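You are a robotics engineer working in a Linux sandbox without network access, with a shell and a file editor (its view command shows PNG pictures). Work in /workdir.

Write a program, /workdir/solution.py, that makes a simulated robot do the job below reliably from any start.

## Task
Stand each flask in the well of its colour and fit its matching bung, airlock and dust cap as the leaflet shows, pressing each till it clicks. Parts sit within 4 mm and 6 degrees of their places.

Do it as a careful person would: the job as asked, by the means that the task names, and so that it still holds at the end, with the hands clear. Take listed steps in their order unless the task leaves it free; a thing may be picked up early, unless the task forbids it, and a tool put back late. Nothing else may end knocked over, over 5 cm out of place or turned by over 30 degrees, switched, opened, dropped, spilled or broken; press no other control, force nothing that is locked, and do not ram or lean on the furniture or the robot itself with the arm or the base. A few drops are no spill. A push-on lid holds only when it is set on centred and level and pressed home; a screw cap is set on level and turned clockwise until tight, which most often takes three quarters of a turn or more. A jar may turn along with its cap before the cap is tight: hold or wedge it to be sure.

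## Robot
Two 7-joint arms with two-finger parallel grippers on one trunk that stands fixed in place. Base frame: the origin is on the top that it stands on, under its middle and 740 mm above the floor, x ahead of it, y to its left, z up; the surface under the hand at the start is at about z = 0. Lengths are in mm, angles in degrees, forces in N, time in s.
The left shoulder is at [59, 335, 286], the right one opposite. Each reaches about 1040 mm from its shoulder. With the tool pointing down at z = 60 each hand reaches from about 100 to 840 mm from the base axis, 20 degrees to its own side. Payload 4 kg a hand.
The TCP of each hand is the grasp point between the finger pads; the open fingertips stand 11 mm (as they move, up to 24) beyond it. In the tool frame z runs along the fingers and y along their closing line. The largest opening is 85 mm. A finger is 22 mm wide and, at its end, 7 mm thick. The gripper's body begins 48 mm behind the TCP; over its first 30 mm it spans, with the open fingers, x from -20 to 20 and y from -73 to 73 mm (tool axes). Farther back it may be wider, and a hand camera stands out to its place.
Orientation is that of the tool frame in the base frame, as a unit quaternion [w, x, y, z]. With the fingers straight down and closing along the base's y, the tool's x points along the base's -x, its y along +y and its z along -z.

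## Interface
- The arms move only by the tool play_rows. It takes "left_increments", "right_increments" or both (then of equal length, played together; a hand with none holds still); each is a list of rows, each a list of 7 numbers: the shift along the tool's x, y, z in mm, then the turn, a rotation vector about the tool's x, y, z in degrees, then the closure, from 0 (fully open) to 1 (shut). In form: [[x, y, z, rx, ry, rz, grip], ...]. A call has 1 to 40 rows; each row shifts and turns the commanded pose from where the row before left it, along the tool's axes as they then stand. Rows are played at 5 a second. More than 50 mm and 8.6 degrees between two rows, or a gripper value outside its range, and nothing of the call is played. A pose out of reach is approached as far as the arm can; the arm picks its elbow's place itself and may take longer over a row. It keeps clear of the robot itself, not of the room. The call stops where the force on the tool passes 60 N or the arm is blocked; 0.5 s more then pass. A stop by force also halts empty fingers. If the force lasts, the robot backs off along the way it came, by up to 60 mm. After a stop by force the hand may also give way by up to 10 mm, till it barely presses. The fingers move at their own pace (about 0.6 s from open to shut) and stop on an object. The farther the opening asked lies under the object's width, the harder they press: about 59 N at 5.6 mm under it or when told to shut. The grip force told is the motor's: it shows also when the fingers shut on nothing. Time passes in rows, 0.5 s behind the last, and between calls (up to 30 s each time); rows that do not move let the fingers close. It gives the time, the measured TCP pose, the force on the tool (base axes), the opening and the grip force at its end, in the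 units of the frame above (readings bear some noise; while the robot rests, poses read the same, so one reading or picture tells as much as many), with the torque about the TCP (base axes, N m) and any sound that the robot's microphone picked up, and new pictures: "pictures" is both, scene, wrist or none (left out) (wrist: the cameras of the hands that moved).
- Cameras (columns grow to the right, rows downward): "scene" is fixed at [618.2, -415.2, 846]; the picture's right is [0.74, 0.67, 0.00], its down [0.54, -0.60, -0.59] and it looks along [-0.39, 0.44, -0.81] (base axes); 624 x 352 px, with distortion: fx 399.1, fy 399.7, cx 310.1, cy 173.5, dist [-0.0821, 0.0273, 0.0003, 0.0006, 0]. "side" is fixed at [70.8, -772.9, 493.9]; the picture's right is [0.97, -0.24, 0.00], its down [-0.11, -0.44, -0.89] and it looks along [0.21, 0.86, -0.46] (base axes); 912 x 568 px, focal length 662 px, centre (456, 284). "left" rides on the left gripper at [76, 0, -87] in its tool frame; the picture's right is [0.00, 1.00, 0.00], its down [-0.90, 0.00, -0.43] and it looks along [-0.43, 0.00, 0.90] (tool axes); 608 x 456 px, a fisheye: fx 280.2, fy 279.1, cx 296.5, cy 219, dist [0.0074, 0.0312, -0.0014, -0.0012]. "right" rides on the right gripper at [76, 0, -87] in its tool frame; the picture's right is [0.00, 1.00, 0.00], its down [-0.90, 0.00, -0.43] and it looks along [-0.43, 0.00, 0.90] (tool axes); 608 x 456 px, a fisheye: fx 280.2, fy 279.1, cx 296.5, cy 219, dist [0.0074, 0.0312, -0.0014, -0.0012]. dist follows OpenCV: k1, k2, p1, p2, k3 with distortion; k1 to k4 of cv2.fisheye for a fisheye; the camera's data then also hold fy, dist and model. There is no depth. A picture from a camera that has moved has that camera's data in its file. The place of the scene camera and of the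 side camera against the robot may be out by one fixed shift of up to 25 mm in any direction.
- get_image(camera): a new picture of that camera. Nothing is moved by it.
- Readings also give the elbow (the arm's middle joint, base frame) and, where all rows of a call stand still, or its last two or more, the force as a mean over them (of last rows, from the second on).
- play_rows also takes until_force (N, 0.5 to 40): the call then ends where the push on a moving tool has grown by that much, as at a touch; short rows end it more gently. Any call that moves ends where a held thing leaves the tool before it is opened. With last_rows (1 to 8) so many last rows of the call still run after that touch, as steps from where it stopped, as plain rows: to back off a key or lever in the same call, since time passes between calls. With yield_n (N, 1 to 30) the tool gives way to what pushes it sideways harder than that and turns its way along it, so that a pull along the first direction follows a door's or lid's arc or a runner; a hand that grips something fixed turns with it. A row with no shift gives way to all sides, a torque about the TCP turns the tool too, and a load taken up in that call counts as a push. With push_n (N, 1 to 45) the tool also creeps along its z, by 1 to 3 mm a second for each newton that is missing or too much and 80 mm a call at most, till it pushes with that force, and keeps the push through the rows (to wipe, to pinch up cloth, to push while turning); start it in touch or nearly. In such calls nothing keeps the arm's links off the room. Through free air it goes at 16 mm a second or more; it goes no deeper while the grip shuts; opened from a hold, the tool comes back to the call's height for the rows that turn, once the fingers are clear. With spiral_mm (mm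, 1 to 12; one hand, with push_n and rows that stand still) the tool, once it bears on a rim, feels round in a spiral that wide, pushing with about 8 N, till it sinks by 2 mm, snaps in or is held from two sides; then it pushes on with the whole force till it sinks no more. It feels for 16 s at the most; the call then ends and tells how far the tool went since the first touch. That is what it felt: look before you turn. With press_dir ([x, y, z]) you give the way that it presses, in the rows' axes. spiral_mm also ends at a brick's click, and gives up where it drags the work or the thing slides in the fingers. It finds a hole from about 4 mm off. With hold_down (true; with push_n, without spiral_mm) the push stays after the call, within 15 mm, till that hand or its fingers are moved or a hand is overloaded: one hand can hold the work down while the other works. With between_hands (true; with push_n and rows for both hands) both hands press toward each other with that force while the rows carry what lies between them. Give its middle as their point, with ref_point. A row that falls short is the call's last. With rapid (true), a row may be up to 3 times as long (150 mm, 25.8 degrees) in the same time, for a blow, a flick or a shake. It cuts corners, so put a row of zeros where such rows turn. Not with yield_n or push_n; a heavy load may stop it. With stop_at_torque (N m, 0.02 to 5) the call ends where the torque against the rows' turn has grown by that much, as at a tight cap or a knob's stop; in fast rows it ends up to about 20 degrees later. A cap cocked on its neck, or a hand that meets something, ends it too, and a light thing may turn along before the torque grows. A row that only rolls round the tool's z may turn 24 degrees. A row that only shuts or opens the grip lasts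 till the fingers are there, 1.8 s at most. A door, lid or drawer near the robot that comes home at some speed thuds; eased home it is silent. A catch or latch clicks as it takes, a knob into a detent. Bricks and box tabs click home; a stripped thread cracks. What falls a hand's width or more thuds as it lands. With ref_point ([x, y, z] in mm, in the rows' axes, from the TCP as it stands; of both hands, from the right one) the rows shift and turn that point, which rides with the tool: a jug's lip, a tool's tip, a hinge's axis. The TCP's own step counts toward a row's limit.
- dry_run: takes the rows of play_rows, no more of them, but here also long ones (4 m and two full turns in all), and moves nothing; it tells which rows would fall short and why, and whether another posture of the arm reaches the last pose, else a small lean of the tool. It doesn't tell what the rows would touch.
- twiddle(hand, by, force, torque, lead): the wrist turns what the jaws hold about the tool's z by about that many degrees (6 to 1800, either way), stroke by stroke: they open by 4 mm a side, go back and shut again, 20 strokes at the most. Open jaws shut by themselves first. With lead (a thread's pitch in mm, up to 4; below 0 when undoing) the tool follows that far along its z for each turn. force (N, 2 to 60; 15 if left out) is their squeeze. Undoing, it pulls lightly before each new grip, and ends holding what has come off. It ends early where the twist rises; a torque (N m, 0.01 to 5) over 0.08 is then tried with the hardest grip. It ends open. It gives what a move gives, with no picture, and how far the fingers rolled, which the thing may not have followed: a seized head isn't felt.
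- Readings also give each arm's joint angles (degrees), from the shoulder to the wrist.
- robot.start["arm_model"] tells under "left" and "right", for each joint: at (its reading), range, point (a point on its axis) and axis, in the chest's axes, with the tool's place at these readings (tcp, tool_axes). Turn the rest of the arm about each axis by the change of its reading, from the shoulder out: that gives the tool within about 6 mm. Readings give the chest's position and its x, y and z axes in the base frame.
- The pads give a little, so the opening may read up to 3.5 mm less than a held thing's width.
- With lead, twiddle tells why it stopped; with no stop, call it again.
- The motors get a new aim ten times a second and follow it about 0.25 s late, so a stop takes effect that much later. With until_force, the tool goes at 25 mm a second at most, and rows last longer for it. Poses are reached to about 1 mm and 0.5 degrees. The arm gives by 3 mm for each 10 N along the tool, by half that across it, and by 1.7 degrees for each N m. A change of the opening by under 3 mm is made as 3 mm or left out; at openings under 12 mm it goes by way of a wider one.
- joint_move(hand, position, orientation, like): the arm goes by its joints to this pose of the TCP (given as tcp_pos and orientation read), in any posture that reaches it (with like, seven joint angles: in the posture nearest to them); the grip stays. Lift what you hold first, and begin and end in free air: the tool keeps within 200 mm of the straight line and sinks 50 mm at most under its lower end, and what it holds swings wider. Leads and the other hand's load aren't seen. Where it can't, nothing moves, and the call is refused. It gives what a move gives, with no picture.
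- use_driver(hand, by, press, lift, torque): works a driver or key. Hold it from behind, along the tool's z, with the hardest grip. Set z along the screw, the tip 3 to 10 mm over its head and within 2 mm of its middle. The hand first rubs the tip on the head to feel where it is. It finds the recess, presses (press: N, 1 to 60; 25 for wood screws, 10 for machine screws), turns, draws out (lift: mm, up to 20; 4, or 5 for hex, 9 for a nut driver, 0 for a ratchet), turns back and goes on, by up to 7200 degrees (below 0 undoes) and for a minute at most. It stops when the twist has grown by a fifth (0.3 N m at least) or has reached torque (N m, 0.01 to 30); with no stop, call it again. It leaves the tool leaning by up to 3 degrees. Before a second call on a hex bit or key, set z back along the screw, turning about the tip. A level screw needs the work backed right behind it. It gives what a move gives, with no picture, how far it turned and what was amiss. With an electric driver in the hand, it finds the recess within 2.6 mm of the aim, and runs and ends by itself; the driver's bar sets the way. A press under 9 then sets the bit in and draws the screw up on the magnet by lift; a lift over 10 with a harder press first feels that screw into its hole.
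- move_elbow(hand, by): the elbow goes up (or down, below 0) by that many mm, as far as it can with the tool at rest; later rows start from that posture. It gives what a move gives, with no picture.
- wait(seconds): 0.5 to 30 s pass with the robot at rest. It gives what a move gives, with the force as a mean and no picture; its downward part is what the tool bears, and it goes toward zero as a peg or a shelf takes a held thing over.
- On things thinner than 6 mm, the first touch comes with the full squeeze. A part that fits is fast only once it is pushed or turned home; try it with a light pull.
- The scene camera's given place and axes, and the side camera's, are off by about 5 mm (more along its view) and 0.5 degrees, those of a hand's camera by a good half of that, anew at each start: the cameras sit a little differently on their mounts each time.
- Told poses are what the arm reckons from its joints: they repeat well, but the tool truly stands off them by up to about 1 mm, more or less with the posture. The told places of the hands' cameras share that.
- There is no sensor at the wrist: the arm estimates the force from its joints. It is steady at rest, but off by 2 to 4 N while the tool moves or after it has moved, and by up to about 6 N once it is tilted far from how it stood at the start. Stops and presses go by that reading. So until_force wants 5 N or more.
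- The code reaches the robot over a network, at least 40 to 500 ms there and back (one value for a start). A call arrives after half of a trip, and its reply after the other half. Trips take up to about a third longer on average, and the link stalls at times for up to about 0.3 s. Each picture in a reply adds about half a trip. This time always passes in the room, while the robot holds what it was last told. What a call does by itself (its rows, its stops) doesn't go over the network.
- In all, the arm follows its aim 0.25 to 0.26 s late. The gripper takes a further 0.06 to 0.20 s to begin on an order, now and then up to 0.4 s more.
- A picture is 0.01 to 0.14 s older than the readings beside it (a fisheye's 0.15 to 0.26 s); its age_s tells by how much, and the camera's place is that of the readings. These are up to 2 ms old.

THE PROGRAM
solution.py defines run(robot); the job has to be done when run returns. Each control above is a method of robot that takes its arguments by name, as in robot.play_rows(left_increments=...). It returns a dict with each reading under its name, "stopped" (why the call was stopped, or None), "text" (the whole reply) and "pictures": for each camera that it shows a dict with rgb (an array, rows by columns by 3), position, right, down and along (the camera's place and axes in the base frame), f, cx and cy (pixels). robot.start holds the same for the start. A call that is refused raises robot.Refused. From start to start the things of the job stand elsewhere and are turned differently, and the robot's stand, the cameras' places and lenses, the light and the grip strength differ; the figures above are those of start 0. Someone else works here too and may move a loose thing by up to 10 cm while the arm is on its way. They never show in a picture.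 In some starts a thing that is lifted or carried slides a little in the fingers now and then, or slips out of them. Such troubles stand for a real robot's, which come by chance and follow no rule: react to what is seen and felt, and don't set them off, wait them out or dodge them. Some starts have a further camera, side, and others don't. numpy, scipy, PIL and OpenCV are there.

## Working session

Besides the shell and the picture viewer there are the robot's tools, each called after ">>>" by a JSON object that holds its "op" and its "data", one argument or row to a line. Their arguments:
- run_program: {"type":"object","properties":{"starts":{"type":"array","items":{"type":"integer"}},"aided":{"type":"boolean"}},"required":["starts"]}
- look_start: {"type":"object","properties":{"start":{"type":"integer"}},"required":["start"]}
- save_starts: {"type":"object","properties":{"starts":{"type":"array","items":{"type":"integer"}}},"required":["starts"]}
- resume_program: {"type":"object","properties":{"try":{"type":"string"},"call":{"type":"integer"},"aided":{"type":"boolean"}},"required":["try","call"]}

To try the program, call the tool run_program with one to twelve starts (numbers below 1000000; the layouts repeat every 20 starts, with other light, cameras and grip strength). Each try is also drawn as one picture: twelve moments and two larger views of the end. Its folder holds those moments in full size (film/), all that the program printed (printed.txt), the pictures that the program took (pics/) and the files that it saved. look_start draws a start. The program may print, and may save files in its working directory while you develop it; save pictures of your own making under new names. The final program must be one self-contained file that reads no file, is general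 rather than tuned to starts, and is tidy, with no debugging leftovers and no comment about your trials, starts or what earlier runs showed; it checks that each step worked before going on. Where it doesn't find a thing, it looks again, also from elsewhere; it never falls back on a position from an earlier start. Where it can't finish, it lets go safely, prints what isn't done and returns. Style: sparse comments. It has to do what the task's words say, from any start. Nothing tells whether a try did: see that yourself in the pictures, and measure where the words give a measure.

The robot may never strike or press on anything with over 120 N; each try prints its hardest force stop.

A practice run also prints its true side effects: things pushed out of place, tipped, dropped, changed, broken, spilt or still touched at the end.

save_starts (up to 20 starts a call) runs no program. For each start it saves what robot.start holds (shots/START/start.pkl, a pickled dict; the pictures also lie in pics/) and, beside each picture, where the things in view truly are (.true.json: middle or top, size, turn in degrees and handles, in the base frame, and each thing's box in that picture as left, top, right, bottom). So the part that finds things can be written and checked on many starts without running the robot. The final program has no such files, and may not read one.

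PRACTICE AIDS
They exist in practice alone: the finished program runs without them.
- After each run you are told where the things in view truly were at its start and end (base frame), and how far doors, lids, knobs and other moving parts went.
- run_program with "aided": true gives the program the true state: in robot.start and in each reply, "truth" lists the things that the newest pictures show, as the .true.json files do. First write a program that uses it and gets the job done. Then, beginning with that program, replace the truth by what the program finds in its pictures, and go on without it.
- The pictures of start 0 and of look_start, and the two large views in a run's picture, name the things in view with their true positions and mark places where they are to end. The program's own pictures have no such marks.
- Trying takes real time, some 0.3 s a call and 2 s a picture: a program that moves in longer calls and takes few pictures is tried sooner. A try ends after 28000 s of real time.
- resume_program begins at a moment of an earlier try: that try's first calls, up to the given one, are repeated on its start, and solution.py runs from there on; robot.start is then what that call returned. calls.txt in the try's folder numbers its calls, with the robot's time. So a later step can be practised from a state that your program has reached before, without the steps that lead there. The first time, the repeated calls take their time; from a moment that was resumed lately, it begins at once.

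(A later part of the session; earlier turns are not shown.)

```bash
cd /workdir; ls; ls src dev; wc -l src/*.py; cat src/60_job.py
```

```text
a.png
b.png
build.sh
dev
mont.py
pics
runs
shots
solution.py
src
start0
truth.py
dev:
aimstat.py
basic.py
cover.py
crops.py
data.py
drop.py
e1.py
e2.py
e3.py
e4.py
e5.py
e6.py
e7.py
e8.py
ed.py
evalcap.py
evalg.py
evalg2.py
evalh.py
evalp.py
evalr.py
evalr2.py
evalw.py
exp.py
flip.py
harness.py
hollow.py
kin0.py
lg.py
model0.py
over.py
refus.py
showlog.py
stats.py
t.py
turnover.py
viz.py
wall.py
x2.py

src:
10_geometry.py
20_robot_model.py
25_things.py
30_vision.py
35_fitting.py
40_scene.py
45_planning.py
50_hand.py
60_job.py
   158 src/10_geometry.py
   223 src/20_robot_model.py
   115 src/25_things.py
    79 src/30_vision.py
   197 src/35_fitting.py
   384 src/40_scene.py
   181 src/45_planning.py
   209 src/50_hand.py
   437 src/60_job.py
  1983 total
# ---------------------------------------------------------------- the job

SURVEY = ((400, 280, 260, 0), (300, 330, 250, 90), (200, 250, 250, 180), (330, 40, 230, 270), (330, 40, 230, 150), (330, 40, 230, 30))
SIGHT = unit([-0.26, 0, 0.97])
SEARCH = [np.zeros(3)] * 2 + [radius * heading(yaw) for radius, yaws in ((2.5, (0, 180, 60, 240, 120, 300)), (5, (0, 180, 90, 270)))
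                              for yaw in yaws]
SQUEEZE = 6.5
AWKWARD = 22.0   # cost of a grasp beyond which moving the part first is considered
TRIES, MISHAPS = 8, 45


def viewpoints(point, distances, slopes, rolls):
    """Poses of a tool whose camera looks at a point from all round, and the camera's place in each."""
    yaw, distance, slope, roll = grid(np.arange(0, 360, 20), distances, slopes, rolls).T
    rays = heading(yaw, 90 + slope)
    rots = frame_along(rays) @ turn(2, roll) @ frame_along(SIGHT).T
    eyes = point - distance[:, None] * rays
    return eyes - rots @ CAMERA_IN_TOOL, rots, eyes


def blocked(eyes, targets, solids, start=40.0, margin=8.0):
    """For each camera place, the share of the targets that solids hide from it; a line of sight starts this far from its target."""
    lines = eyes[:, None] - targets
    steps = np.geomspace(start, norm(lines), 24, axis=-1)[..., None]
    return (clearance(solids, targets[:, None] + unit(lines)[:, :, None] * steps, 0.0, most=10) < margin).mean(1)


class Job:
    def __init__(self, robot):
        self.link = Link(robot)
        self.hands = left, right = Hand(self.link, "left"), Hand(self.link, "right")
        left.other, right.other = right, left
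        self.scene = Scene()
        self.tries = collections.Counter()
        self.failed = collections.defaultdict(list)
        self.surveys = 0
        self.random = np.random.default_rng(0)
        self.unsure = None   # the place of the part last worked on, till that has worked

    # looking

    def make_room(self, hand):
        try:
            hand.other.park(self.scene.solids())
        except NoWay:
            hand.park(self.scene.solids())
            hand.other.park(self.scene.solids())

    def go(self, hand, posture):
        self.make_room(hand)
        hand.travel(posture, self.scene.solids())

    def survey(self):
        """Views of the whole table from both hands, from other places each time."""
        views, random, stray = [], self.random, min(self.surveys, 1)
        self.surveys += 1
        for hand in sorted(self.hands, key=lambda hand: hand.position[2] + 100 * hand.arm.side):
            self.make_room(hand)
            hand.grip(FULL_OPENING)
            for x, y, z, yaw in SURVEY:
                position = [x, hand.arm.side * y + 30, z] + stray * random.uniform(-1, 1, 3) * [50, 70, 0]
                rot = tool_down(hand.arm.side * yaw + stray * random.uniform(-30, 30), stray * random.uniform(0, 20))
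                if hand.visit(position + np.outer((0, 50, 90), UP), rot[None], self.scene.solids(), np.array([0, 100, 200])):
                    views.append(hand.look())
        return views

    def look_at(self, hand, point, distance, count, slope=50):
        """Views of a point from different sides."""
        self.make_room(hand)
        hand.grip(FULL_OPENING)
        positions, rots, eyes = viewpoints(point, [distance], slope + np.array([-5, 15, 35]), [180])
        things = [solid for solid in self.scene.solids() if solid.distance(point[None])[0] > 0]
        costs = 80 * blocked(eyes, point[None], things + hand.arm.column + hand.other.arm.column)
        costs += np.abs(angle_between(eyes - point, UP) - 90 + slope) + self.random.uniform(0, 15, len(eyes))
        views = []
        for _ in range(count):
            if hand.visit(positions, rots, self.scene.solids(), costs):
                views.append(hand.look())
                costs += 4 * np.maximum(50 - angle_between(eyes - point, views[-1].origin - point), 0)
        return views

    def watch(self, hand, goal):
        """Brings the other hand's camera to where it sees the held part and its goal from the side."""
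        held, watcher = hand.held, hand.other
        targets = np.array([held.at(0), held.centre, goal.at(0) + (goal.kind.entry + 2) * UP, goal.centre + goal.kind.entry * UP])
        point, distance = targets.mean(0), 150 + 1.8 * goal.kind.extent
        positions, rots, eyes = viewpoints(point, (distance, distance + 60), (15, 30, 45), (0, 90, 180, 270))
        rays = unit(point - eyes)
        costs = 500 * blocked(eyes, targets, self.scene.solids() + hand.bulk()) + 0.7 * norm(eyes - point)
        lower_rim = held.at(0) + goal.kind.body[0][0] * heading(np.arange(0, 360, 30))
        costs += 150 * blocked(eyes + held.centre - targets[-1], lower_rim, hand.fingers(), 3, 0)
        costs += 250 * np.abs(np.abs(rays @ hand.rot[:, 1]) - 0.7) + 100 * np.abs(rays[:, 2] + 0.4)
        path = hand.arm.shifted(hand.posture, np.outer((0, -HOVER / 2, -HOVER - 10), UP))
        swept = [solid for posture in path[np.isfinite(path).all(1)] for solid in hand.arm.solids(posture, hand.balls(), 20)]
        watcher.grip(FULL_OPENING)
        watcher.visit(positions, rots, self.scene.solids(), costs, swept)

    def look_with_both(self):
        return [hand.look() for hand in self.hands]

    def take_stock(self, near):
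        """Finds the loose parts anew: those near a place, or all of them."""
        scene = self.scene
        if near is not None:
            views = self.look_at(self.hands[int(near[1] < 0)], near * [1, 1, 0] + 25 * UP, 330, 4)
            scene.forget(views, near, 130)
            scene.find_parts(views)
            if not scene.missing():
                return
        views, settled = [], False
        for _ in range(3):
            views += self.survey()
            if not settled and scene.find_fixtures(views):
                scene.forget(views, np.zeros(3), np.inf)
                settled = True
            if settled:
                scene.find_parts(views)
                if not scene.missing():
                    return
        if not settled:
            raise Setback("the stand did not show")

    def inspect(self, hand, key):
        """Takes a close look at a loose part; gives the views."""
        scene, part = self.scene, self.scene.parts[key]
        views = self.look_at(hand, part.centre, 150 + 1.7 * part.kind.extent, 2 if scene.rests(part) and self.tries[key] < 2 else 3)
        if len(views) < 2:
            return views
        found, score = max(scene.best_pose(views, part), scene.identify(views, part.colour, [part.kind], part.centre), key=lambda fit: fit[1])
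        if DEBUG: print("   seed", round(float(score), 2))
        if score < (0.3 if part.kind is FLASK else 0.4) - 0.04 * min(scene.doubts(part), 2):
            scene.mirages.append(part)
            raise Setback(f"the {part} is not where it was")
        scene.parts[key] = found
        return views

    def check_grasp(self, hand, views):
        """Measures how the part sits between the fingers, if both cameras have it in sight."""
        part = hand.held
        if min(view.sharpness(part.centre) for view in views) < 0.3:
            return
        rays, screens, fits = self.scene.rays(views, part, 18, part.kind.extent / 20), self.scene.screens(part), []
        slipped = rough_fit(rays, part, np.array([5, 0.5, 5]), (0, 12, 0), hand.rot)
        for guess, swing, trust in ((part, 0.05 * part.kind.extent, 1.0), (slipped, 5, 0.92)):
            fit, clarity = fine_fit(guess, views, (3, 1, 3), (0.5, swing, 0.5), hand.rot, screens, reaches=(3, 1.5))
            fits.append((trust * np.sqrt(clarity) * rays.match(fit)[0], fit))
        score, fit = max(fits, key=lambda entry: entry[0])
        if DEBUG: print("  grasp scores", [round(float(s), 2) for s, _ in fits])
        if score > 0.2:
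            hand.grasp = replace(hand.grasp, part=fit.seen_from(hand.position, hand.rot))

    def aim(self, hand, views, goal):
        """The pose in which the held part is at its goal, from where the views show what it goes into."""
        scene = self.scene
        if goal.kind is FLASK:
            offset = scene.stand_offset(views)
        else:
            base = scene.seated(KINDS[KINDS.index(goal.kind) - 1], goal.colour)
            fit = fine_fit(base, views, (1.5, 1.5, 0.7), (0.4, 0.4, 0), solids=scene.screens(base) + hand.held.solids(), reaches=(3, 1.5))[0]
            offset = fit.at(base.kind.length) - base.at(base.kind.length)
        if DEBUG: print("  aim", offset.round(1))
        return hand.pose_for(replace(goal, centre=goal.centre + offset))

    # handling

    def pick(self, hand, stance, key, views):
        scene, planned = self.scene, self.scene.parts[key]
        self.failed[key].append((stance.position, stance.rot))
        hand.grip(stance.opening)
        self.go(hand, stance.posture)
        view = hand.look()
        if scene.denies([view], planned):
            raise Setback(f"the {planned} is not where it was")
        part = scene.parts[key] = scene.refined(views + [view], planned)
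        if norm(part.centre - planned.centre) > 4 or angle_between(part.axis, planned.axis) > 8:
            raise Setback(f"the {planned} has shifted")
        rot = least_turn(planned.axis, part.axis) @ stance.rot
        position = part.centre - rot @ stance.grasp.part.centre
        hand.come_down(position, rot)
        hand.reach(position, rot, within=0.8)
        hand.grip(stance.grasp.width - SQUEEZE)
        if not hand.holds() or hand.opening > stance.grasp.width + 2.5:
            hand.grip(stance.opening)
            raise Setback(f"the fingers missed the {part}")
        grasp, held = stance.grasp, part.seen_from(hand.position, hand.rot)
        hand.grasp = replace(grasp, part=replace(held, centre=np.where([1, 0, 1], held.centre, grasp.part.centre),
                                                 axis=grasp.part.axis.round() if grasp.endwise else grasp.part.axis))
        del scene.parts[key]
        hand.shift(HOVER * UP)

    def hover(self, hand, goal, stance=None):
        """Brings the held part over a goal; gives the stance there and the views."""
        for _ in range(3):
            stance = stance or Planner(self.scene, goal, self.hands).placing(hand, goal)
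            if stance is None:
                break
            self.go(hand, stance.posture)
            self.watch(hand, goal)
            views = self.look_with_both()
            self.check_grasp(hand, views)
            now, planned = hand.grasp.part, stance.grasp.part
            if norm((now.centre - planned.centre)[::2]) < 3.5 and angle_between(now.axis, planned.axis) < 6:
                return stance, views
            stance = None
        raise Setback(f"the {goal} sits badly in the fingers")

    def release(self, hand, stance, part):
        hand.grasp = None
        hand.grip(stance.opening)
        self.scene.parts[part.key] = part
        hand.shift(HOVER * UP)

    def set_down(self, hand, goal, stance=None):
        stance = self.hover(hand, goal, stance)[0]
        position, rot = hand.pose_for(goal)
        hand.come_down(position + 12 * UP, rot)
        rest = hand.push
        hand.lower(18, 6, step=2)
        hand.ease(rest)
        self.release(hand, stance, goal)

    def insert(self, hand, goal, views):
        """Feels round till the held part sinks well under the rim; gives the push at rest and the TCP's height when it is home."""
        entry = goal.kind.entry
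        above = (entry + 6) * UP
        home, rot = self.aim(hand, views, goal)
        hand.come_down(home + above + 4 * UP, rot)
        offsets, touches = list(SEARCH), []
        while offsets:
            offset, views = offsets.pop(0), self.look_with_both()
            self.check_grasp(hand, views)
            home, rot = self.aim(hand, views, goal)
            hand.reach(home + offset + above, rot)
            rest = hand.push
            hand.lower(above[2] + 4, 6)
            touches.append((hand.position[2] - home[2], offset))
            rim = np.clip(max(height for height, _ in touches), entry, entry + 4.5)
            if touches[-1][0] < rim - 0.52 * entry:
                return rest, home[2]
            offsets[:0] = [offset for height, offset in touches if height < rim - 0.52 * entry][:1]
            touches = [touch for touch in touches if touch[0] >= rim - 0.52 * entry]
            hand.shift((home + above + 4 - hand.position) * UP)
        self.unsure = None
        raise Setback(f"the {goal} did not go in")

    def press_from_above(self, hand, part):
        """Presses a part home with the tips of the shut fingers; tells whether it is home."""
        self.make_room(hand)
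        hand.grip(0)
        top = part.at(part.kind.length) + fingertip_reach(0) * UP
        if not hand.visit((top + 45 * UP)[None], tool_down(np.arange(0, 360, 30)), self.scene.solids()):
            return False
        hand.reach(top + 20 * UP, hand.rot)
        rest, clicks = hand.push, self.link.clicks
        hand.lower(24, 6)
        home = hand.press(rest, top[2] - 4, clicks) or abs(hand.position[2] - top[2]) < 1.2
        hand.shift(50 * UP)
        return home

    def fit(self, hand, stance, goal):
        scene = self.scene
        stance, views = self.hover(hand, goal, stance)
        if goal.kind is not FLASK and scene.denies(views, scene.seated(KINDS[KINDS.index(goal.kind) - 1], goal.colour)):
            self.unsure = None
            raise Setback(f"what takes the {goal} is not in its place")
        clicks = self.link.clicks
        rest, height = self.insert(hand, goal, views)
        if goal.kind is FLASK:
            hand.lower(hand.position[2] - height + 4, 6)
            home = hand.position[2] - height < 5
            hand.ease(rest)
        else:
            hand.grip(0)
            home = hand.press(rest, height - 4, clicks)
        self.release(hand, stance, goal)
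        self.unsure = goal.centre
        if scene.denies(self.look_with_both(), goal):
            raise Setback(f"the {goal} did not stay in its place")
        if home:
            scene.fitted.add(goal.key)

    def settle(self, hand, part):
        """Finishes a part that already stands in its place."""
        goal = self.scene.parts[part.key] = self.scene.seated(*part.key)
        if part.kind is not FLASK and not self.press_from_above(hand, goal):
            raise Setback(f"the {goal} did not go home")
        self.scene.fitted.add(goal.key)

    # deciding

    def direct_plan(self, part, hands):
        planner = Planner(self.scene, part, hands, self.failed[part.key])
        return None if planner.buried() else planner.best(fitting_grasps(part.kind), self.scene.seated(*part.key))

    def moving_plan(self, part, hands):
        """A plan to move a part to where it can be taken well, and that pose; or None."""
        planner = Planner(self.scene, part, hands, self.failed[part.key])
        if not planner.can_take():
            return None
        for berth in self.scene.berths(part):
            plan = planner.best(grasps_of(part.kind), berth)
            if plan is not None and self.direct_plan(berth, self.hands) is not None:
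                return plan, berth
        return None

    def hindrances(self, part):
        """The loose parts that keep a part from being taken, the nearest first."""
        beside = [other for key, other in self.scene.parts.items()
                  if key not in self.scene.fitted and other is not part and self.tries[key] < 3 and norm(other.centre - part.centre) < 150]
        if beside and Planner(self.scene, part, self.hands, gone=[other.key for other in beside]).can_take():
            yield from sorted(beside, key=lambda other: norm(other.centre - part.centre))

    def choose(self, keys):
        """The next part to handle and the hand for it: one that can be fitted, else one to move out of a tight spot."""
        parts = sorted((self.scene.parts[key] for key in keys), key=lambda part: (self.tries[part.key], part.axis[2]))
        for part in parts:
            if self.scene.sits(part, 10):
                return part.key, self.hands[int(part.centre[1] < 0)], True
        for part in parts:
            plan = self.direct_plan(part, self.hands)
            if plan is not None:
                return part.key, plan[0], True
        for part in itertools.chain(parts, *map(self.hindrances, parts)):
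            plan = self.moving_plan(part, self.hands)
            if plan is not None:
                return part.key, plan[0][0], part.key in keys
        return parts[0].key, self.hands[int(parts[0].centre[1] < 0)], True

    def handle(self, key, hand, due):
        views = self.inspect(hand, key)
        part = self.scene.parts[key]
        if due and self.scene.sits(part):
            return self.settle(hand, part)
        direct = (self.direct_plan(part, [hand]) or self.direct_plan(part, [hand.other])) if due else None
        moving = self.moving_plan(part, self.hands) if direct is None or direct[1].cost > AWKWARD else None
        if moving and (direct is None or moving[0][1].cost < direct[1].cost - 5):
            (hand, take, place), berth = moving
            self.pick(hand, take, key, views)
            self.set_down(hand, berth, place)
        elif direct:
            hand, take, place = direct
            self.pick(hand, take, key, views)
            self.fit(hand, place, self.scene.seated(*key))
        else:
            raise Setback(f"there is no way to take the {part}")

    def due(self):
        """The parts of the earliest step that is still open and can be worked on."""
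        scene = self.scene
        for under, kind in zip((None, *KINDS), KINDS):
            keys = [(kind, colour) for colour in COLOURS if (kind, colour) not in scene.fitted and (kind, colour) in scene.parts
                    and self.tries[kind, colour] < TRIES and (under is None or (under, colour) in scene.fitted)]
            if keys:
                return keys
        return []

    def put_away(self, hand):
        """Sets down what a hand holds: well placed if it can, else as it is on the nearest free ground."""
        planner = Planner(self.scene, hand.held, self.hands)
        berths = list(self.scene.berths(hand.held))
        for berth in berths:
            stance = planner.placing(hand, berth)
            if stance is not None:
                with contextlib.suppress(Setback):
                    return self.set_down(hand, berth, stance)
                break
        if hand.grasp is None or not hand.holds():
            return
        spots = np.unique([berth.centre * [1, 1, 0] + 200 * UP for berth in berths], axis=0).reshape(-1, 1, 3)
        rots = turn(2, np.arange(0, 360, 30)) @ least_turn(hand.rot[:, 2], -UP) @ hand.rot
        with contextlib.suppress(NoWay):
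            self.make_room(hand)
        hand.visit(spots - rots @ hand.grasp.part.centre, rots, self.scene.solids())
        rest = hand.push
        any(hand.lower(150, 6, step=5) for _ in range(4))
        hand.ease(rest)
        self.unsure = hand.held.centre
        hand.grasp = None
        hand.grip(hand.opening + 12)
        hand.shift(HOVER * UP)

    def let_go(self):
        """Frees the hands and raises them."""
        for hand in self.hands:
            if not hand.holds():
                hand.grasp = None
            elif hand.grasp is None:
                hand.grip(hand.opening + 12)
            if hand.position[2] < 290:
                hand.shift(min(60, 290 - hand.position[2]) * UP)
            if hand.grasp is not None:
                self.put_away(hand)

    def all_in_place(self):
        """Looks the stand over; what is gone from its place counts as loose again."""
        middle = self.scene.stand.point([0, 0, 150])
        views = self.look_at(self.hands[int(middle[1] < 0)], middle, 300, 3, slope=35)
        self.scene.forget(views, middle, 0)
        return not self.scene.missing()

    def step(self):
        key, hand, due = self.choose(self.due())
        self.tries[key] += 1
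        self.unsure = self.scene.parts[key].centre
        self.handle(key, hand, due)
        self.unsure = None

    def work(self):
        rounds = 0
        for _ in range(MISHAPS):
            try:
                self.let_go()
                self.take_stock(self.unsure)
                while self.due():
                    self.step()
                rounds += 1
                if self.all_in_place() or rounds == 3:
                    return
            except Setback as setback:
                print(f"{setback}; looking again")

    def finish(self):
        with contextlib.suppress(Setback):
            self.let_go()
        for hand in self.hands:
            with contextlib.suppress(Setback):
                hand.park(self.scene.solids())
        undone = [f"{colour} {kind.name}" for kind in KINDS for colour in COLOURS if (kind, colour) not in self.scene.fitted]
        print("Not done: " + ", ".join(undone) if undone else "All parts are fitted.")


def run(robot):
    job = Job(robot)
    try:
        job.work()
    finally:
        job.finish()
```

```bash
cd /workdir; cat src/50_hand.py; cat runs/029_start117/printed.txt; sed -n 130,330p runs/029_start117/calls.txt
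```

```text
# ---------------------------------------------------------------- moving a hand

class Setback(Exception):
    """A step did not work out; the job goes on from a fresh look."""


class Refusal(Setback):
    """The robot declined a call and did not move."""


class NoWay(Setback):
    """No clear way leads to a posture."""


class Link:
    """The robot with its newest readings."""

    def __init__(self, robot):
        self.robot, self.start, self.reply = robot, robot.start, robot.start
        self.clicks = 0

    def call(self, control, **arguments):
        try:
            reply = getattr(self.robot, control)(**arguments)
        except self.robot.Refused as refusal:
            raise Refusal(f"{control} was refused: {refusal}") from refusal
        if control != "get_image":
            self.reply = reply
            self.clicks += any(sound in str(reply.get("heard")) for sound in ("snap", "click"))
        return reply


class Hand:
    def __init__(self, link, name):
        self.link, self.name = link, name
        self.arm = Arm(link.start["arm_model"][name], np.array(link.start["chest position"]))
        self.camera = Camera()
        self.other = None
        self.closure = 0.0
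        self.grasp = None

    def reading(self, key):
        return np.array(self.link.reply[f"{self.name}_{key}"], float)

    position = property(lambda self: self.reading("tcp_pos"))
    posture = property(lambda self: self.reading("joint angles"))
    push = property(lambda self: self.reading("force")[2])
    opening = property(lambda self: float(self.reading("opening")))
    rot = property(lambda self: Rotation.from_quat(np.roll(self.reading("orientation"), -1)).as_matrix())
    held = property(lambda self: self.grasp.part.moved(self.position, self.rot))

    def holds(self):
        return self.reading("gripper_force") > 6 and self.opening > 4

    def check_hold(self):
        if self.grasp is not None and not self.holds():
            raise Setback(f"the {self.grasp.part} left the fingers")

    def pose_for(self, goal):
        """The pose nearest to the present one in which the held part is at a goal."""
        rot = least_turn(self.held.axis, goal.axis) @ self.rot
        return goal.centre - rot @ self.grasp.part.centre, rot

    def balls(self):
        balls = rough_tool_balls(self.opening)
        return balls if self.grasp is None else np.vstack([balls, self.grasp.part.balls()])

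    def solids(self):
        return self.arm.column + self.arm.solids(self.posture, self.balls())

    def bulk(self):
        """The arm and the gripper without its fingers."""
        balls = tool_balls(round(self.opening))
        return self.arm.column + self.arm.solids(self.posture, balls[balls[:, 3] > 5])

    def fingers(self):
        middles = grid([0], np.array([-1, 1]) * (self.opening / 2 + 7), [fingertip_reach(self.opening) - 22])
        return [Box(self.position + self.rot @ middle, [11.5, 7, 22.5], self.rot) for middle in middles]

    def look(self):
        picture = self.link.call("get_image", camera=self.name)["pictures"][self.name]
        return View(self.camera, picture, self.other.bulk() + self.arm.column, self.fingers() + self.other.fingers())

    def play(self, rows, **options):
        rows = [[float(v) for v in (*row, self.closure)] for row in rows]
        return self.link.call("play_rows", **{f"{self.name}_increments": rows}, **options)

    def shift(self, shift, rot=None, step=20.0, **options):
        """A straight shift (base axes) during which the tool turns to rot; tells whether it was stopped."""
        now = self.rot
        twist = np.zeros(3) if rot is None else Rotation.from_matrix(now.T @ rot).as_rotvec()
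        count = int(np.clip(np.ceil(max(norm(shift) / step, np.degrees(norm(twist)) / 5)), 1, 38))
        rows = [[*(shift @ now @ rotvec(twist * i / count) / count), *np.degrees(twist / count)] for i in range(count)]
        stopped = self.play(rows + [np.zeros(6)], **options)["stopped"]
        self.check_hold()
        return bool(stopped)

    def reach(self, position, rot, within=0.5):
        """Goes straight to a pose nearby."""
        for _ in range(3):
            if norm(position - self.position) < within and np.einsum("ij,ij", rot, self.rot) > 2.9998:
                return
            if self.shift(position - self.position, rot):
                break
        if norm(position - self.position) > 2.5:
            raise Setback(f"the {self.name} hand was held up")

    def lower(self, depth, force, step=3.0):
        """Goes down till it touches something, by this much at most; tells whether it touched."""
        goal, rest = self.position - depth * UP, self.push
        for _ in range(4):
            before = self.position
            if not self.shift((goal - before) * UP, step=step, until_force=force):
                return self.position[2] > goal[2] + 1.5 and self.push > rest + 3
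            if before[2] - self.position[2] < 1.0 or self.push > rest + 0.7 * force:
                break
        return True

    def come_down(self, position, rot):
        """Lines up over a pose and goes down to it, unless something is in the way."""
        self.reach(np.append(position[:2], max(self.position[2], position[2])), rot, within=0.8)
        if self.lower(self.position[2] - position[2], 8, step=5) and self.position[2] > position[2] + 2.5:
            raise Setback(f"something is in the way of the {self.name} hand")

    def ease(self, rest):
        """Backs off till the push is light."""
        for _ in range(6):
            if self.push < rest + 6:
                return
            self.shift(0.3 * (self.push - rest - 2) * UP)

    def press(self, rest, lowest, clicks):
        """Presses down till there have been more clicks than this; tells whether there were."""
        while self.link.clicks == clicks and self.push < min(rest + 50, 54) and self.position[2] > lowest:
            before = self.position[2], self.push
            step = np.clip((rest + 56 - self.push) * 0.12, 1.0, 3.5)
            if self.shift(-step * UP, step=1.8) or self.position[2] > before[0] - 0.05 and self.push < before[1] + 0.05:
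                break
        self.ease(rest)
        return self.link.clicks > clicks

    def grip(self, opening):
        closure, self.closure = self.closure, float(np.clip(1 - opening / FULL_OPENING, 0, 1))
        if closure != self.closure:
            self.play(np.zeros((2, 6)))

    def hop(self, posture, splits=4):
        """A joint move, split up where the tool would leave the straight line or the robot declines it."""
        start = self.posture
        track, rots = self.arm.forward(np.linspace(start, posture, 11))[:2]
        try:
            if norm(track - np.linspace(track[0], track[-1], 11)).max() > 110 or track[:, 2].min() < min(track[[0, -1], 2]) - 30:
                raise Refusal("the way bends too much")
            self.link.call("joint_move", hand=self.name, position=track[-1].tolist(), like=posture.tolist(),
                           orientation=np.roll(Rotation.from_matrix(rots[-1]).as_quat(), 1).tolist())
        except Refusal:
            if splits and np.abs(posture - start).max() > 12:
                self.hop((start + posture) / 2, splits - 1)
                return self.hop(posture, splits - 1)
            self.shift(track[-1] - self.position, rots[-1])
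        self.check_hold()
        if self.link.reply["stopped"] or norm(self.position - track[-1]) > 8:
            raise Setback(f"the {self.name} arm was held up")

    def travel(self, posture, solids):
        """Goes to a posture by a clear way, which is planned anew if the arm picks another posture on it."""
        for _ in range(4):
            path = self.arm.route(self.posture, posture, solids + self.other.solids(), self.balls())
            if path is None:
                break
            for via in path:
                self.hop(via)
                if via is posture:
                    return
                if np.abs(self.posture - via).max() > 15:
                    break
        raise NoWay(f"no clear way for the {self.name} arm")

    def best_posture(self, positions, rots, solids, costs):
        """The handiest clear posture for one of these poses, or None."""
        solids, balls = solids + self.other.solids(), self.balls()
        costs = np.where(clearance(solids + self.arm.column, placed(balls, positions, rots), balls[:, 3]) > 15, costs, np.inf)
        ways = self.arm.postures(positions, rots)
        costs = (self.arm.strain(ways) + np.abs(ways - self.posture).max(-1) * 0.5 + costs[..., None]).ravel()
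        ways = ways.reshape(-1, 7)[np.argsort(costs)[:np.isfinite(costs).sum()]]
        for first in range(0, len(ways), 50):
            clear = self.arm.gap(ways[first:first + 50], solids, balls) > 15
            if clear.any():
                return ways[first + clear.argmax()]
        return None

    def visit(self, positions, rots, solids, costs=0.0, reserved=()):
        """Goes to the handiest of these poses that it can get to and that is out of the reserved room; tells whether there was one."""
        for _ in range(3):
            posture = self.best_posture(positions, rots, [*solids, *reserved], costs)
            if posture is None:
                break
            try:
                self.travel(posture, solids)
                return True
            except NoWay:
                costs = costs + 300 * (norm(positions - self.arm.forward(posture)[0]) < 90)
        return False

    def park(self, solids):
        if np.abs(self.posture - self.arm.parked)[:6].max() > 8:
            self.travel(np.append(self.arm.parked[:6], np.clip(self.posture[6], -100, 100)), solids)


All parts are fitted.
130 326.9 s play_rows
131 328.1 s play_rows
132 330.1 s play_rows
133 331.9 s play_rows
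134 337.5 s joint_move
135 342.6 s joint_move
136 344.3 s play_rows
137 348.8 s joint_move
138 349.1 s get_image
139 349.5 s get_image
140 353.3 s play_rows
141 353.6 s get_image
142 354.0 s get_image
143 355.6 s play_rows
144 356.7 s play_rows
145 357.9 s play_rows
146 360.3 s play_rows
147 361.6 s play_rows
148 362.8 s play_rows
149 364.2 s play_rows
150 365.5 s play_rows
151 366.9 s play_rows
152 368.1 s play_rows
153 369.2 s play_rows
154 371.2 s play_rows
155 373.0 s play_rows
156 373.2 s get_image
157 373.6 s get_image
158 376.8 s joint_move
159 379.2 s joint_move
160 384.7 s joint_move
161 386.5 s joint_move
162 386.8 s get_image
163 390.7 s joint_move
164 391.0 s get_image
165 394.7 s play_rows
166 397.7 s joint_move
167 398.0 s get_image
168 402.4 s play_rows
169 404.1 s play_rows
170 405.9 s play_rows
171 407.8 s joint_move
172 409.5 s play_rows
173 412.3 s joint_move
174 415.0 s joint_move
175 415.3 s get_image
176 415.7 s get_image
177 417.6 s play_rows
178 420.8 s play_rows
179 421.0 s get_image
180 421.5 s get_image
181 423.2 s play_rows
182 424.3 s play_rows
183 425.6 s play_rows
184 428.0 s play_rows
185 429.4 s play_rows
186 430.6 s play_rows
187 432.1 s play_rows
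188 433.5 s play_rows
189 434.8 s play_rows
190 436.2 s play_rows
191 437.4 s play_rows
192 438.5 s play_rows
193 440.3 s play_rows
194 442.1 s play_rows
195 442.4 s get_image
196 442.7 s get_image
197 446.1 s joint_move
198 448.6 s joint_move
199 450.4 s joint_move
200 454.9 s joint_move
201 456.3 s joint_move
202 456.6 s get_image
203 461.6 s joint_move
204 461.9 s get_image
205 465.6 s play_rows
206 468.6 s joint_move
207 468.9 s get_image
208 473.3 s play_rows
209 475.4 s play_rows
210 477.1 s play_rows
211 478.7 s joint_move
212 480.9 s joint_move
213 482.7 s play_rows
214 485.4 s joint_move
215 487.7 s joint_move
216 491.9 s joint_move
217 492.2 s get_image
218 492.6 s get_image
219 496.8 s play_rows
220 497.1 s get_image
221 497.5 s get_image
222 499.3 s play_rows
223 500.4 s play_rows
224 501.6 s play_rows
225 504.0 s play_rows
226 505.3 s play_rows
227 506.4 s play_rows
228 507.8 s play_rows
229 509.1 s play_rows
230 510.5 s play_rows
231 512.0 s play_rows
232 513.3 s play_rows
233 514.7 s play_rows
234 516.1 s play_rows
235 517.2 s play_rows
236 518.4 s play_rows
237 519.6 s play_rows
238 521.5 s play_rows
239 523.3 s play_rows
240 523.6 s get_image
241 524.0 s get_image
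242 532.1 s joint_move
243 534.8 s joint_move
244 538.3 s joint_move
245 539.8 s play_rows
246 545.6 s joint_move
247 545.9 s get_image
248 549.4 s joint_move
249 552.7 s joint_move
250 552.9 s get_image
251 556.7 s play_rows
252 560.1 s joint_move
253 560.4 s get_image
254 564.8 s play_rows
255 566.0 s play_rows
256 567.2 s play_rows
257 568.7 s play_rows
258 570.5 s play_rows
259 575.6 s joint_move
260 577.3 s joint_move
261 580.6 s joint_move
262 580.9 s get_image
263 581.2 s get_image
264 583.0 s play_rows
265 584.1 s play_rows
266 587.1 s play_rows
267 587.3 s get_image
268 587.7 s get_image
269 589.4 s play_rows
270 590.6 s play_rows
271 591.7 s play_rows
272 594.3 s play_rows
273 595.7 s play_rows
274 596.9 s play_rows
275 598.2 s play_rows
276 599.6 s play_rows
277 601.0 s play_rows
278 602.3 s play_rows
279 603.5 s play_rows
280 604.7 s play_rows
281 605.9 s play_rows
282 607.5 s play_rows
283 609.2 s play_rows
284 609.5 s get_image
285 609.9 s get_image
286 614.4 s joint_move
287 618.0 s joint_move
288 621.6 s joint_move
289 625.2 s joint_move
290 629.0 s joint_move
291 632.7 s joint_move
292 633.0 s get_image
293 636.8 s joint_move
294 637.1 s get_image
295 641.5 s play_rows
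296 648.8 s joint_move
297 649.0 s get_image
298 653.4 s play_rows
299 654.6 s play_rows
300 656.7 s play_rows
301 658.4 s play_rows
302 665.7 s joint_move
303 667.4 s play_rows
304 671.7 s joint_move
305 672.0 s get_image
306 672.3 s get_image
307 675.7 s play_rows
308 676.0 s get_image
309 676.4 s get_image
310 678.1 s play_rows
311 680.9 s play_rows
312 682.1 s play_rows
313 683.3 s play_rows
314 684.7 s play_rows
315 686.0 s play_rows
316 687.4 s play_rows
317 688.7 s play_rows
318 690.1 s play_rows
319 691.4 s play_rows
320 692.5 s play_rows
321 694.5 s play_rows
322 696.2 s play_rows
323 696.5 s get_image
324 696.9 s get_image
325 718.8 s joint_move
326 720.4 s play_rows
327 723.0 s joint_move
328 726.7 s joint_move
329 727.0 s get_image
330 729.9 s joint_move
```

```bash
cd /workdir; cat build.sh; cat dev/harness.py; ls runs/029_start117; ls runs | tail -30
```

```text
#!/bin/bash
# build.sh [dev files...]: concatenates src/ (and dev extras) into solution.py; without extras the DEBUG lines are left out
cd /workdir
if [ $# = 0 ]; then cat src/*.py | grep -v "if DEBUG:" > solution.py; else cat src/*.py "$@" > solution.py; fi
python3 -c "import ast;ast.parse(open('solution.py').read())"

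# ---- dev harness (never part of the final file)
import pickle as _pk, time as _tm, zlib as _zl
DEBUG=True
_LOG=[]; _T0=_tm.time(); _last={}
def _dump():
    for i in range(0,len(_LOG),50): _pk.dump(_LOG[i:i+50],open('log%02d.pkl'%(i//50),'wb'))
def _wrap(cls,name,before=None,after=None):
    f=getattr(cls,name)
    def g(self,*a,**k):
        if before: before(self,*a,**k)
        r=f(self,*a,**k)
        if after: after(self,r,*a,**k)
        return r
    setattr(cls,name,g)
_n=[0]
def _call(self,r,control,**k):
    _n[0]+=1; _last['t']=self.reply.get('time_s')
    if control=='get_image': _last['truth']=(r.get('truth') or [])+(_last.get('truth') or [] if _last.get('img')==_n[0]-1 else []); _last['img']=_n[0]
    elif r.get('heard') and r['heard']!='snap' or r['stopped'] and 'until_force' not in k: _say('   !',control,r.get('heard'),(r['stopped'] or '')[:110])
_wrap(Link,'call',after=_call)
_F=open('dbg.txt','w'); _print=print
def _say(*a): _print(f"[{_n[0]} {_last.get('t',0):.0f}s]",*a,file=_F,flush=True)
def print(*a):
    _say('>>>',*a)
    if not str(a[0]).startswith(('denies','  ')): _print(f"[{_n[0]}]",*a,flush=True)
def _pt(p): return None if p is None else (p.kind.name,p.colour,p.centre,p.axis)
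def _look(self,v):
    pic=dict(v.picture); pic['rgb']=cv2.imencode('.png',pic['rgb'])[1]; S=_last['job'].scene
    _LOG.append(dict(n=_n[0],tag=_last.get('tag'),cam=self.name,pic=pic,truth=_last.get('truth'),r={k:v for k,v in self.link.reply.items() if k not in('pictures','truth','arm_model')},
        mount=self.camera.mount.copy(),gain=self.camera.gain.copy(),held=_pt(self.grasp and self.grasp.part),oheld=_pt(self.other.grasp and self.other.grasp.part),parts=[_pt(p) for p in S.parts.values()],fitted=[(k.name,c) for k,c in S.fitted],
        fix=S.stand and dict(board=vars(S.board),stand=vars(S.stand),leaflet=vars(S.leaflet),wells=S.wells)))
    v.n=len(_LOG)-1
_wrap(Hand,'look',after=_look)
def _err(p):
    T=[a for a in _last.get('truth') or [] if a['name'].endswith(p.kind.name)]; c=p.at(p.kind.length/2)
    s=f"{np.round(c,1)} t{angle_between(p.axis,UP):.0f}"
    if T: t=min(T,key=lambda a:norm(c-a['centre'])); s+=f" err {np.round(c-t['centre'],1)} t{t['tilt']}"
    return s
def _tag(t): return lambda self,*a,**k:_last.update(tag=t,job=self)
for _f in('survey','inspect','pick','hover','take_stock','release','all_in_place'): _wrap(Job,_f,before=_tag(_f))
_wrap(Job,'take_stock',after=lambda self,r,*a:(_say('stock',len(self.scene.parts),'cpu %.0f'%_tm.process_time()),_dump()))
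_wrap(Job,'inspect',after=lambda self,r,hand,key:_say('inspect',self.scene.parts[key],f'#{len(_LOG)-1}',_err(self.scene.parts[key])))
def _pick(self,hand,st,key,views):
    g=st.grasp.part; _say(f"  pick {hand.name} w{st.grasp.width:.0f} slant {np.degrees(np.arctan2(g.axis[0],-g.axis[2])):.0f} tilt {angle_between(st.rot[:,2],-UP):.0f} open {st.opening:.0f} cost {st.cost:.1f}")
_wrap(Job,'pick',before=_pick)
_wrap(Scene,'refined',after=lambda self,r,views,part:_say('  refined',r and _err(r),r and np.round(r.centre-part.centre,1)))
_wrap(Job,'check_grasp',before=lambda self,hand,views:_last.update(g=hand.grasp.part),
      after=lambda self,r,hand,views:_say(f'  held #{views[0].n} w{hand.opening} f{hand.reading("gripper_force")}',_err(hand.held),'change',np.round(hand.grasp.part.centre-_last['g'].centre,1),'%.1f deg'%angle_between(hand.grasp.part.axis,_last['g'].axis),_truemiss(hand)))
def _truemiss(hand):
    p=hand.held; T=[a for a in _last.get('truth') or [] if a['name'].endswith('flask')]; S=_last['job'].scene; w=S.seated(FLASK,p.colour).centre
    t=T and min(T,key=lambda a:norm((w-a['centre'])[:2])); return '' if not T or p.kind is FLASK else 'flask at %s'%np.round((t['centre']-w)[:2],1)
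_wrap(Hand,'pose_for',after=lambda self,r,goal:_last.update(home=r[0]))
_wrap(Hand,'lower',after=lambda self,r,*a,**k:self.grasp and (r or a[1]<8) and _say('    lower',r,'to',np.round(self.position-_last['home'],1),'F',self.reading('force')))
_wrap(Hand,'ease',before=lambda self,rest:_last.update(peak=self.push-rest))
_wrap(Hand,'press',after=lambda self,r,*a:_say('    press',r,'peak %.0f'%_last['peak'],'at',np.round(self.position-_last['home'],1),'w',self.opening,self.reading('gripper_force')))
def _hop(self,r,posture,*a):
    d=np.abs(self.posture-posture).max()
    if d>10: _say('    posture off',np.round(posture),np.round(self.posture))
_wrap(Hand,'hop',after=_hop)
_c0=Link.call
def _c1(self,control,**k):
    try: return _c0(self,control,**k)
    except Refusal as e:
        _say('   refused',str(e)[:260],np.round(k.get('like',0)),np.round(k.get('position',0))); raise
Link.call=_c1
_wrap(Arm,'route',before=lambda *a:_last.update(rt=_tm.process_time()),after=lambda self,r,a,b,*x:(r is None or len(r)>3 or _tm.process_time()-_last['rt']>1) and _say('   route',r and len(r),'%.1fs'%(_tm.process_time()-_last['rt']),np.round(a),np.round(b)))
_wrap(Job,'set_down',before=lambda self,hand,goal,*a:_say('  set down',goal,np.round(goal.centre),np.round(goal.axis,2)))
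_wrap(Job,'finish',before=lambda self:_dump(),after=lambda self,r:print('end real %.0f cpu %.0f'%(_tm.time()-_T0,_tm.process_time())))
_run=run
def run(robot):
    try: _run(robot)
    finally: _dump()
calls.txt
film
film.png
pics
printed.txt
solution.py
027_start80
027_start83
027_start85
027_start86
027_start88
027_start89
027_start91
027_start93
027_start94
027_start97
028_start100
028_start101
028_start102
028_start103
028_start104
028_start105
028_start106
028_start107
028_start108
028_start109
029_start110
029_start111
029_start112
029_start113
029_start114
029_start115
029_start116
029_start117
029_start118
029_start119
```

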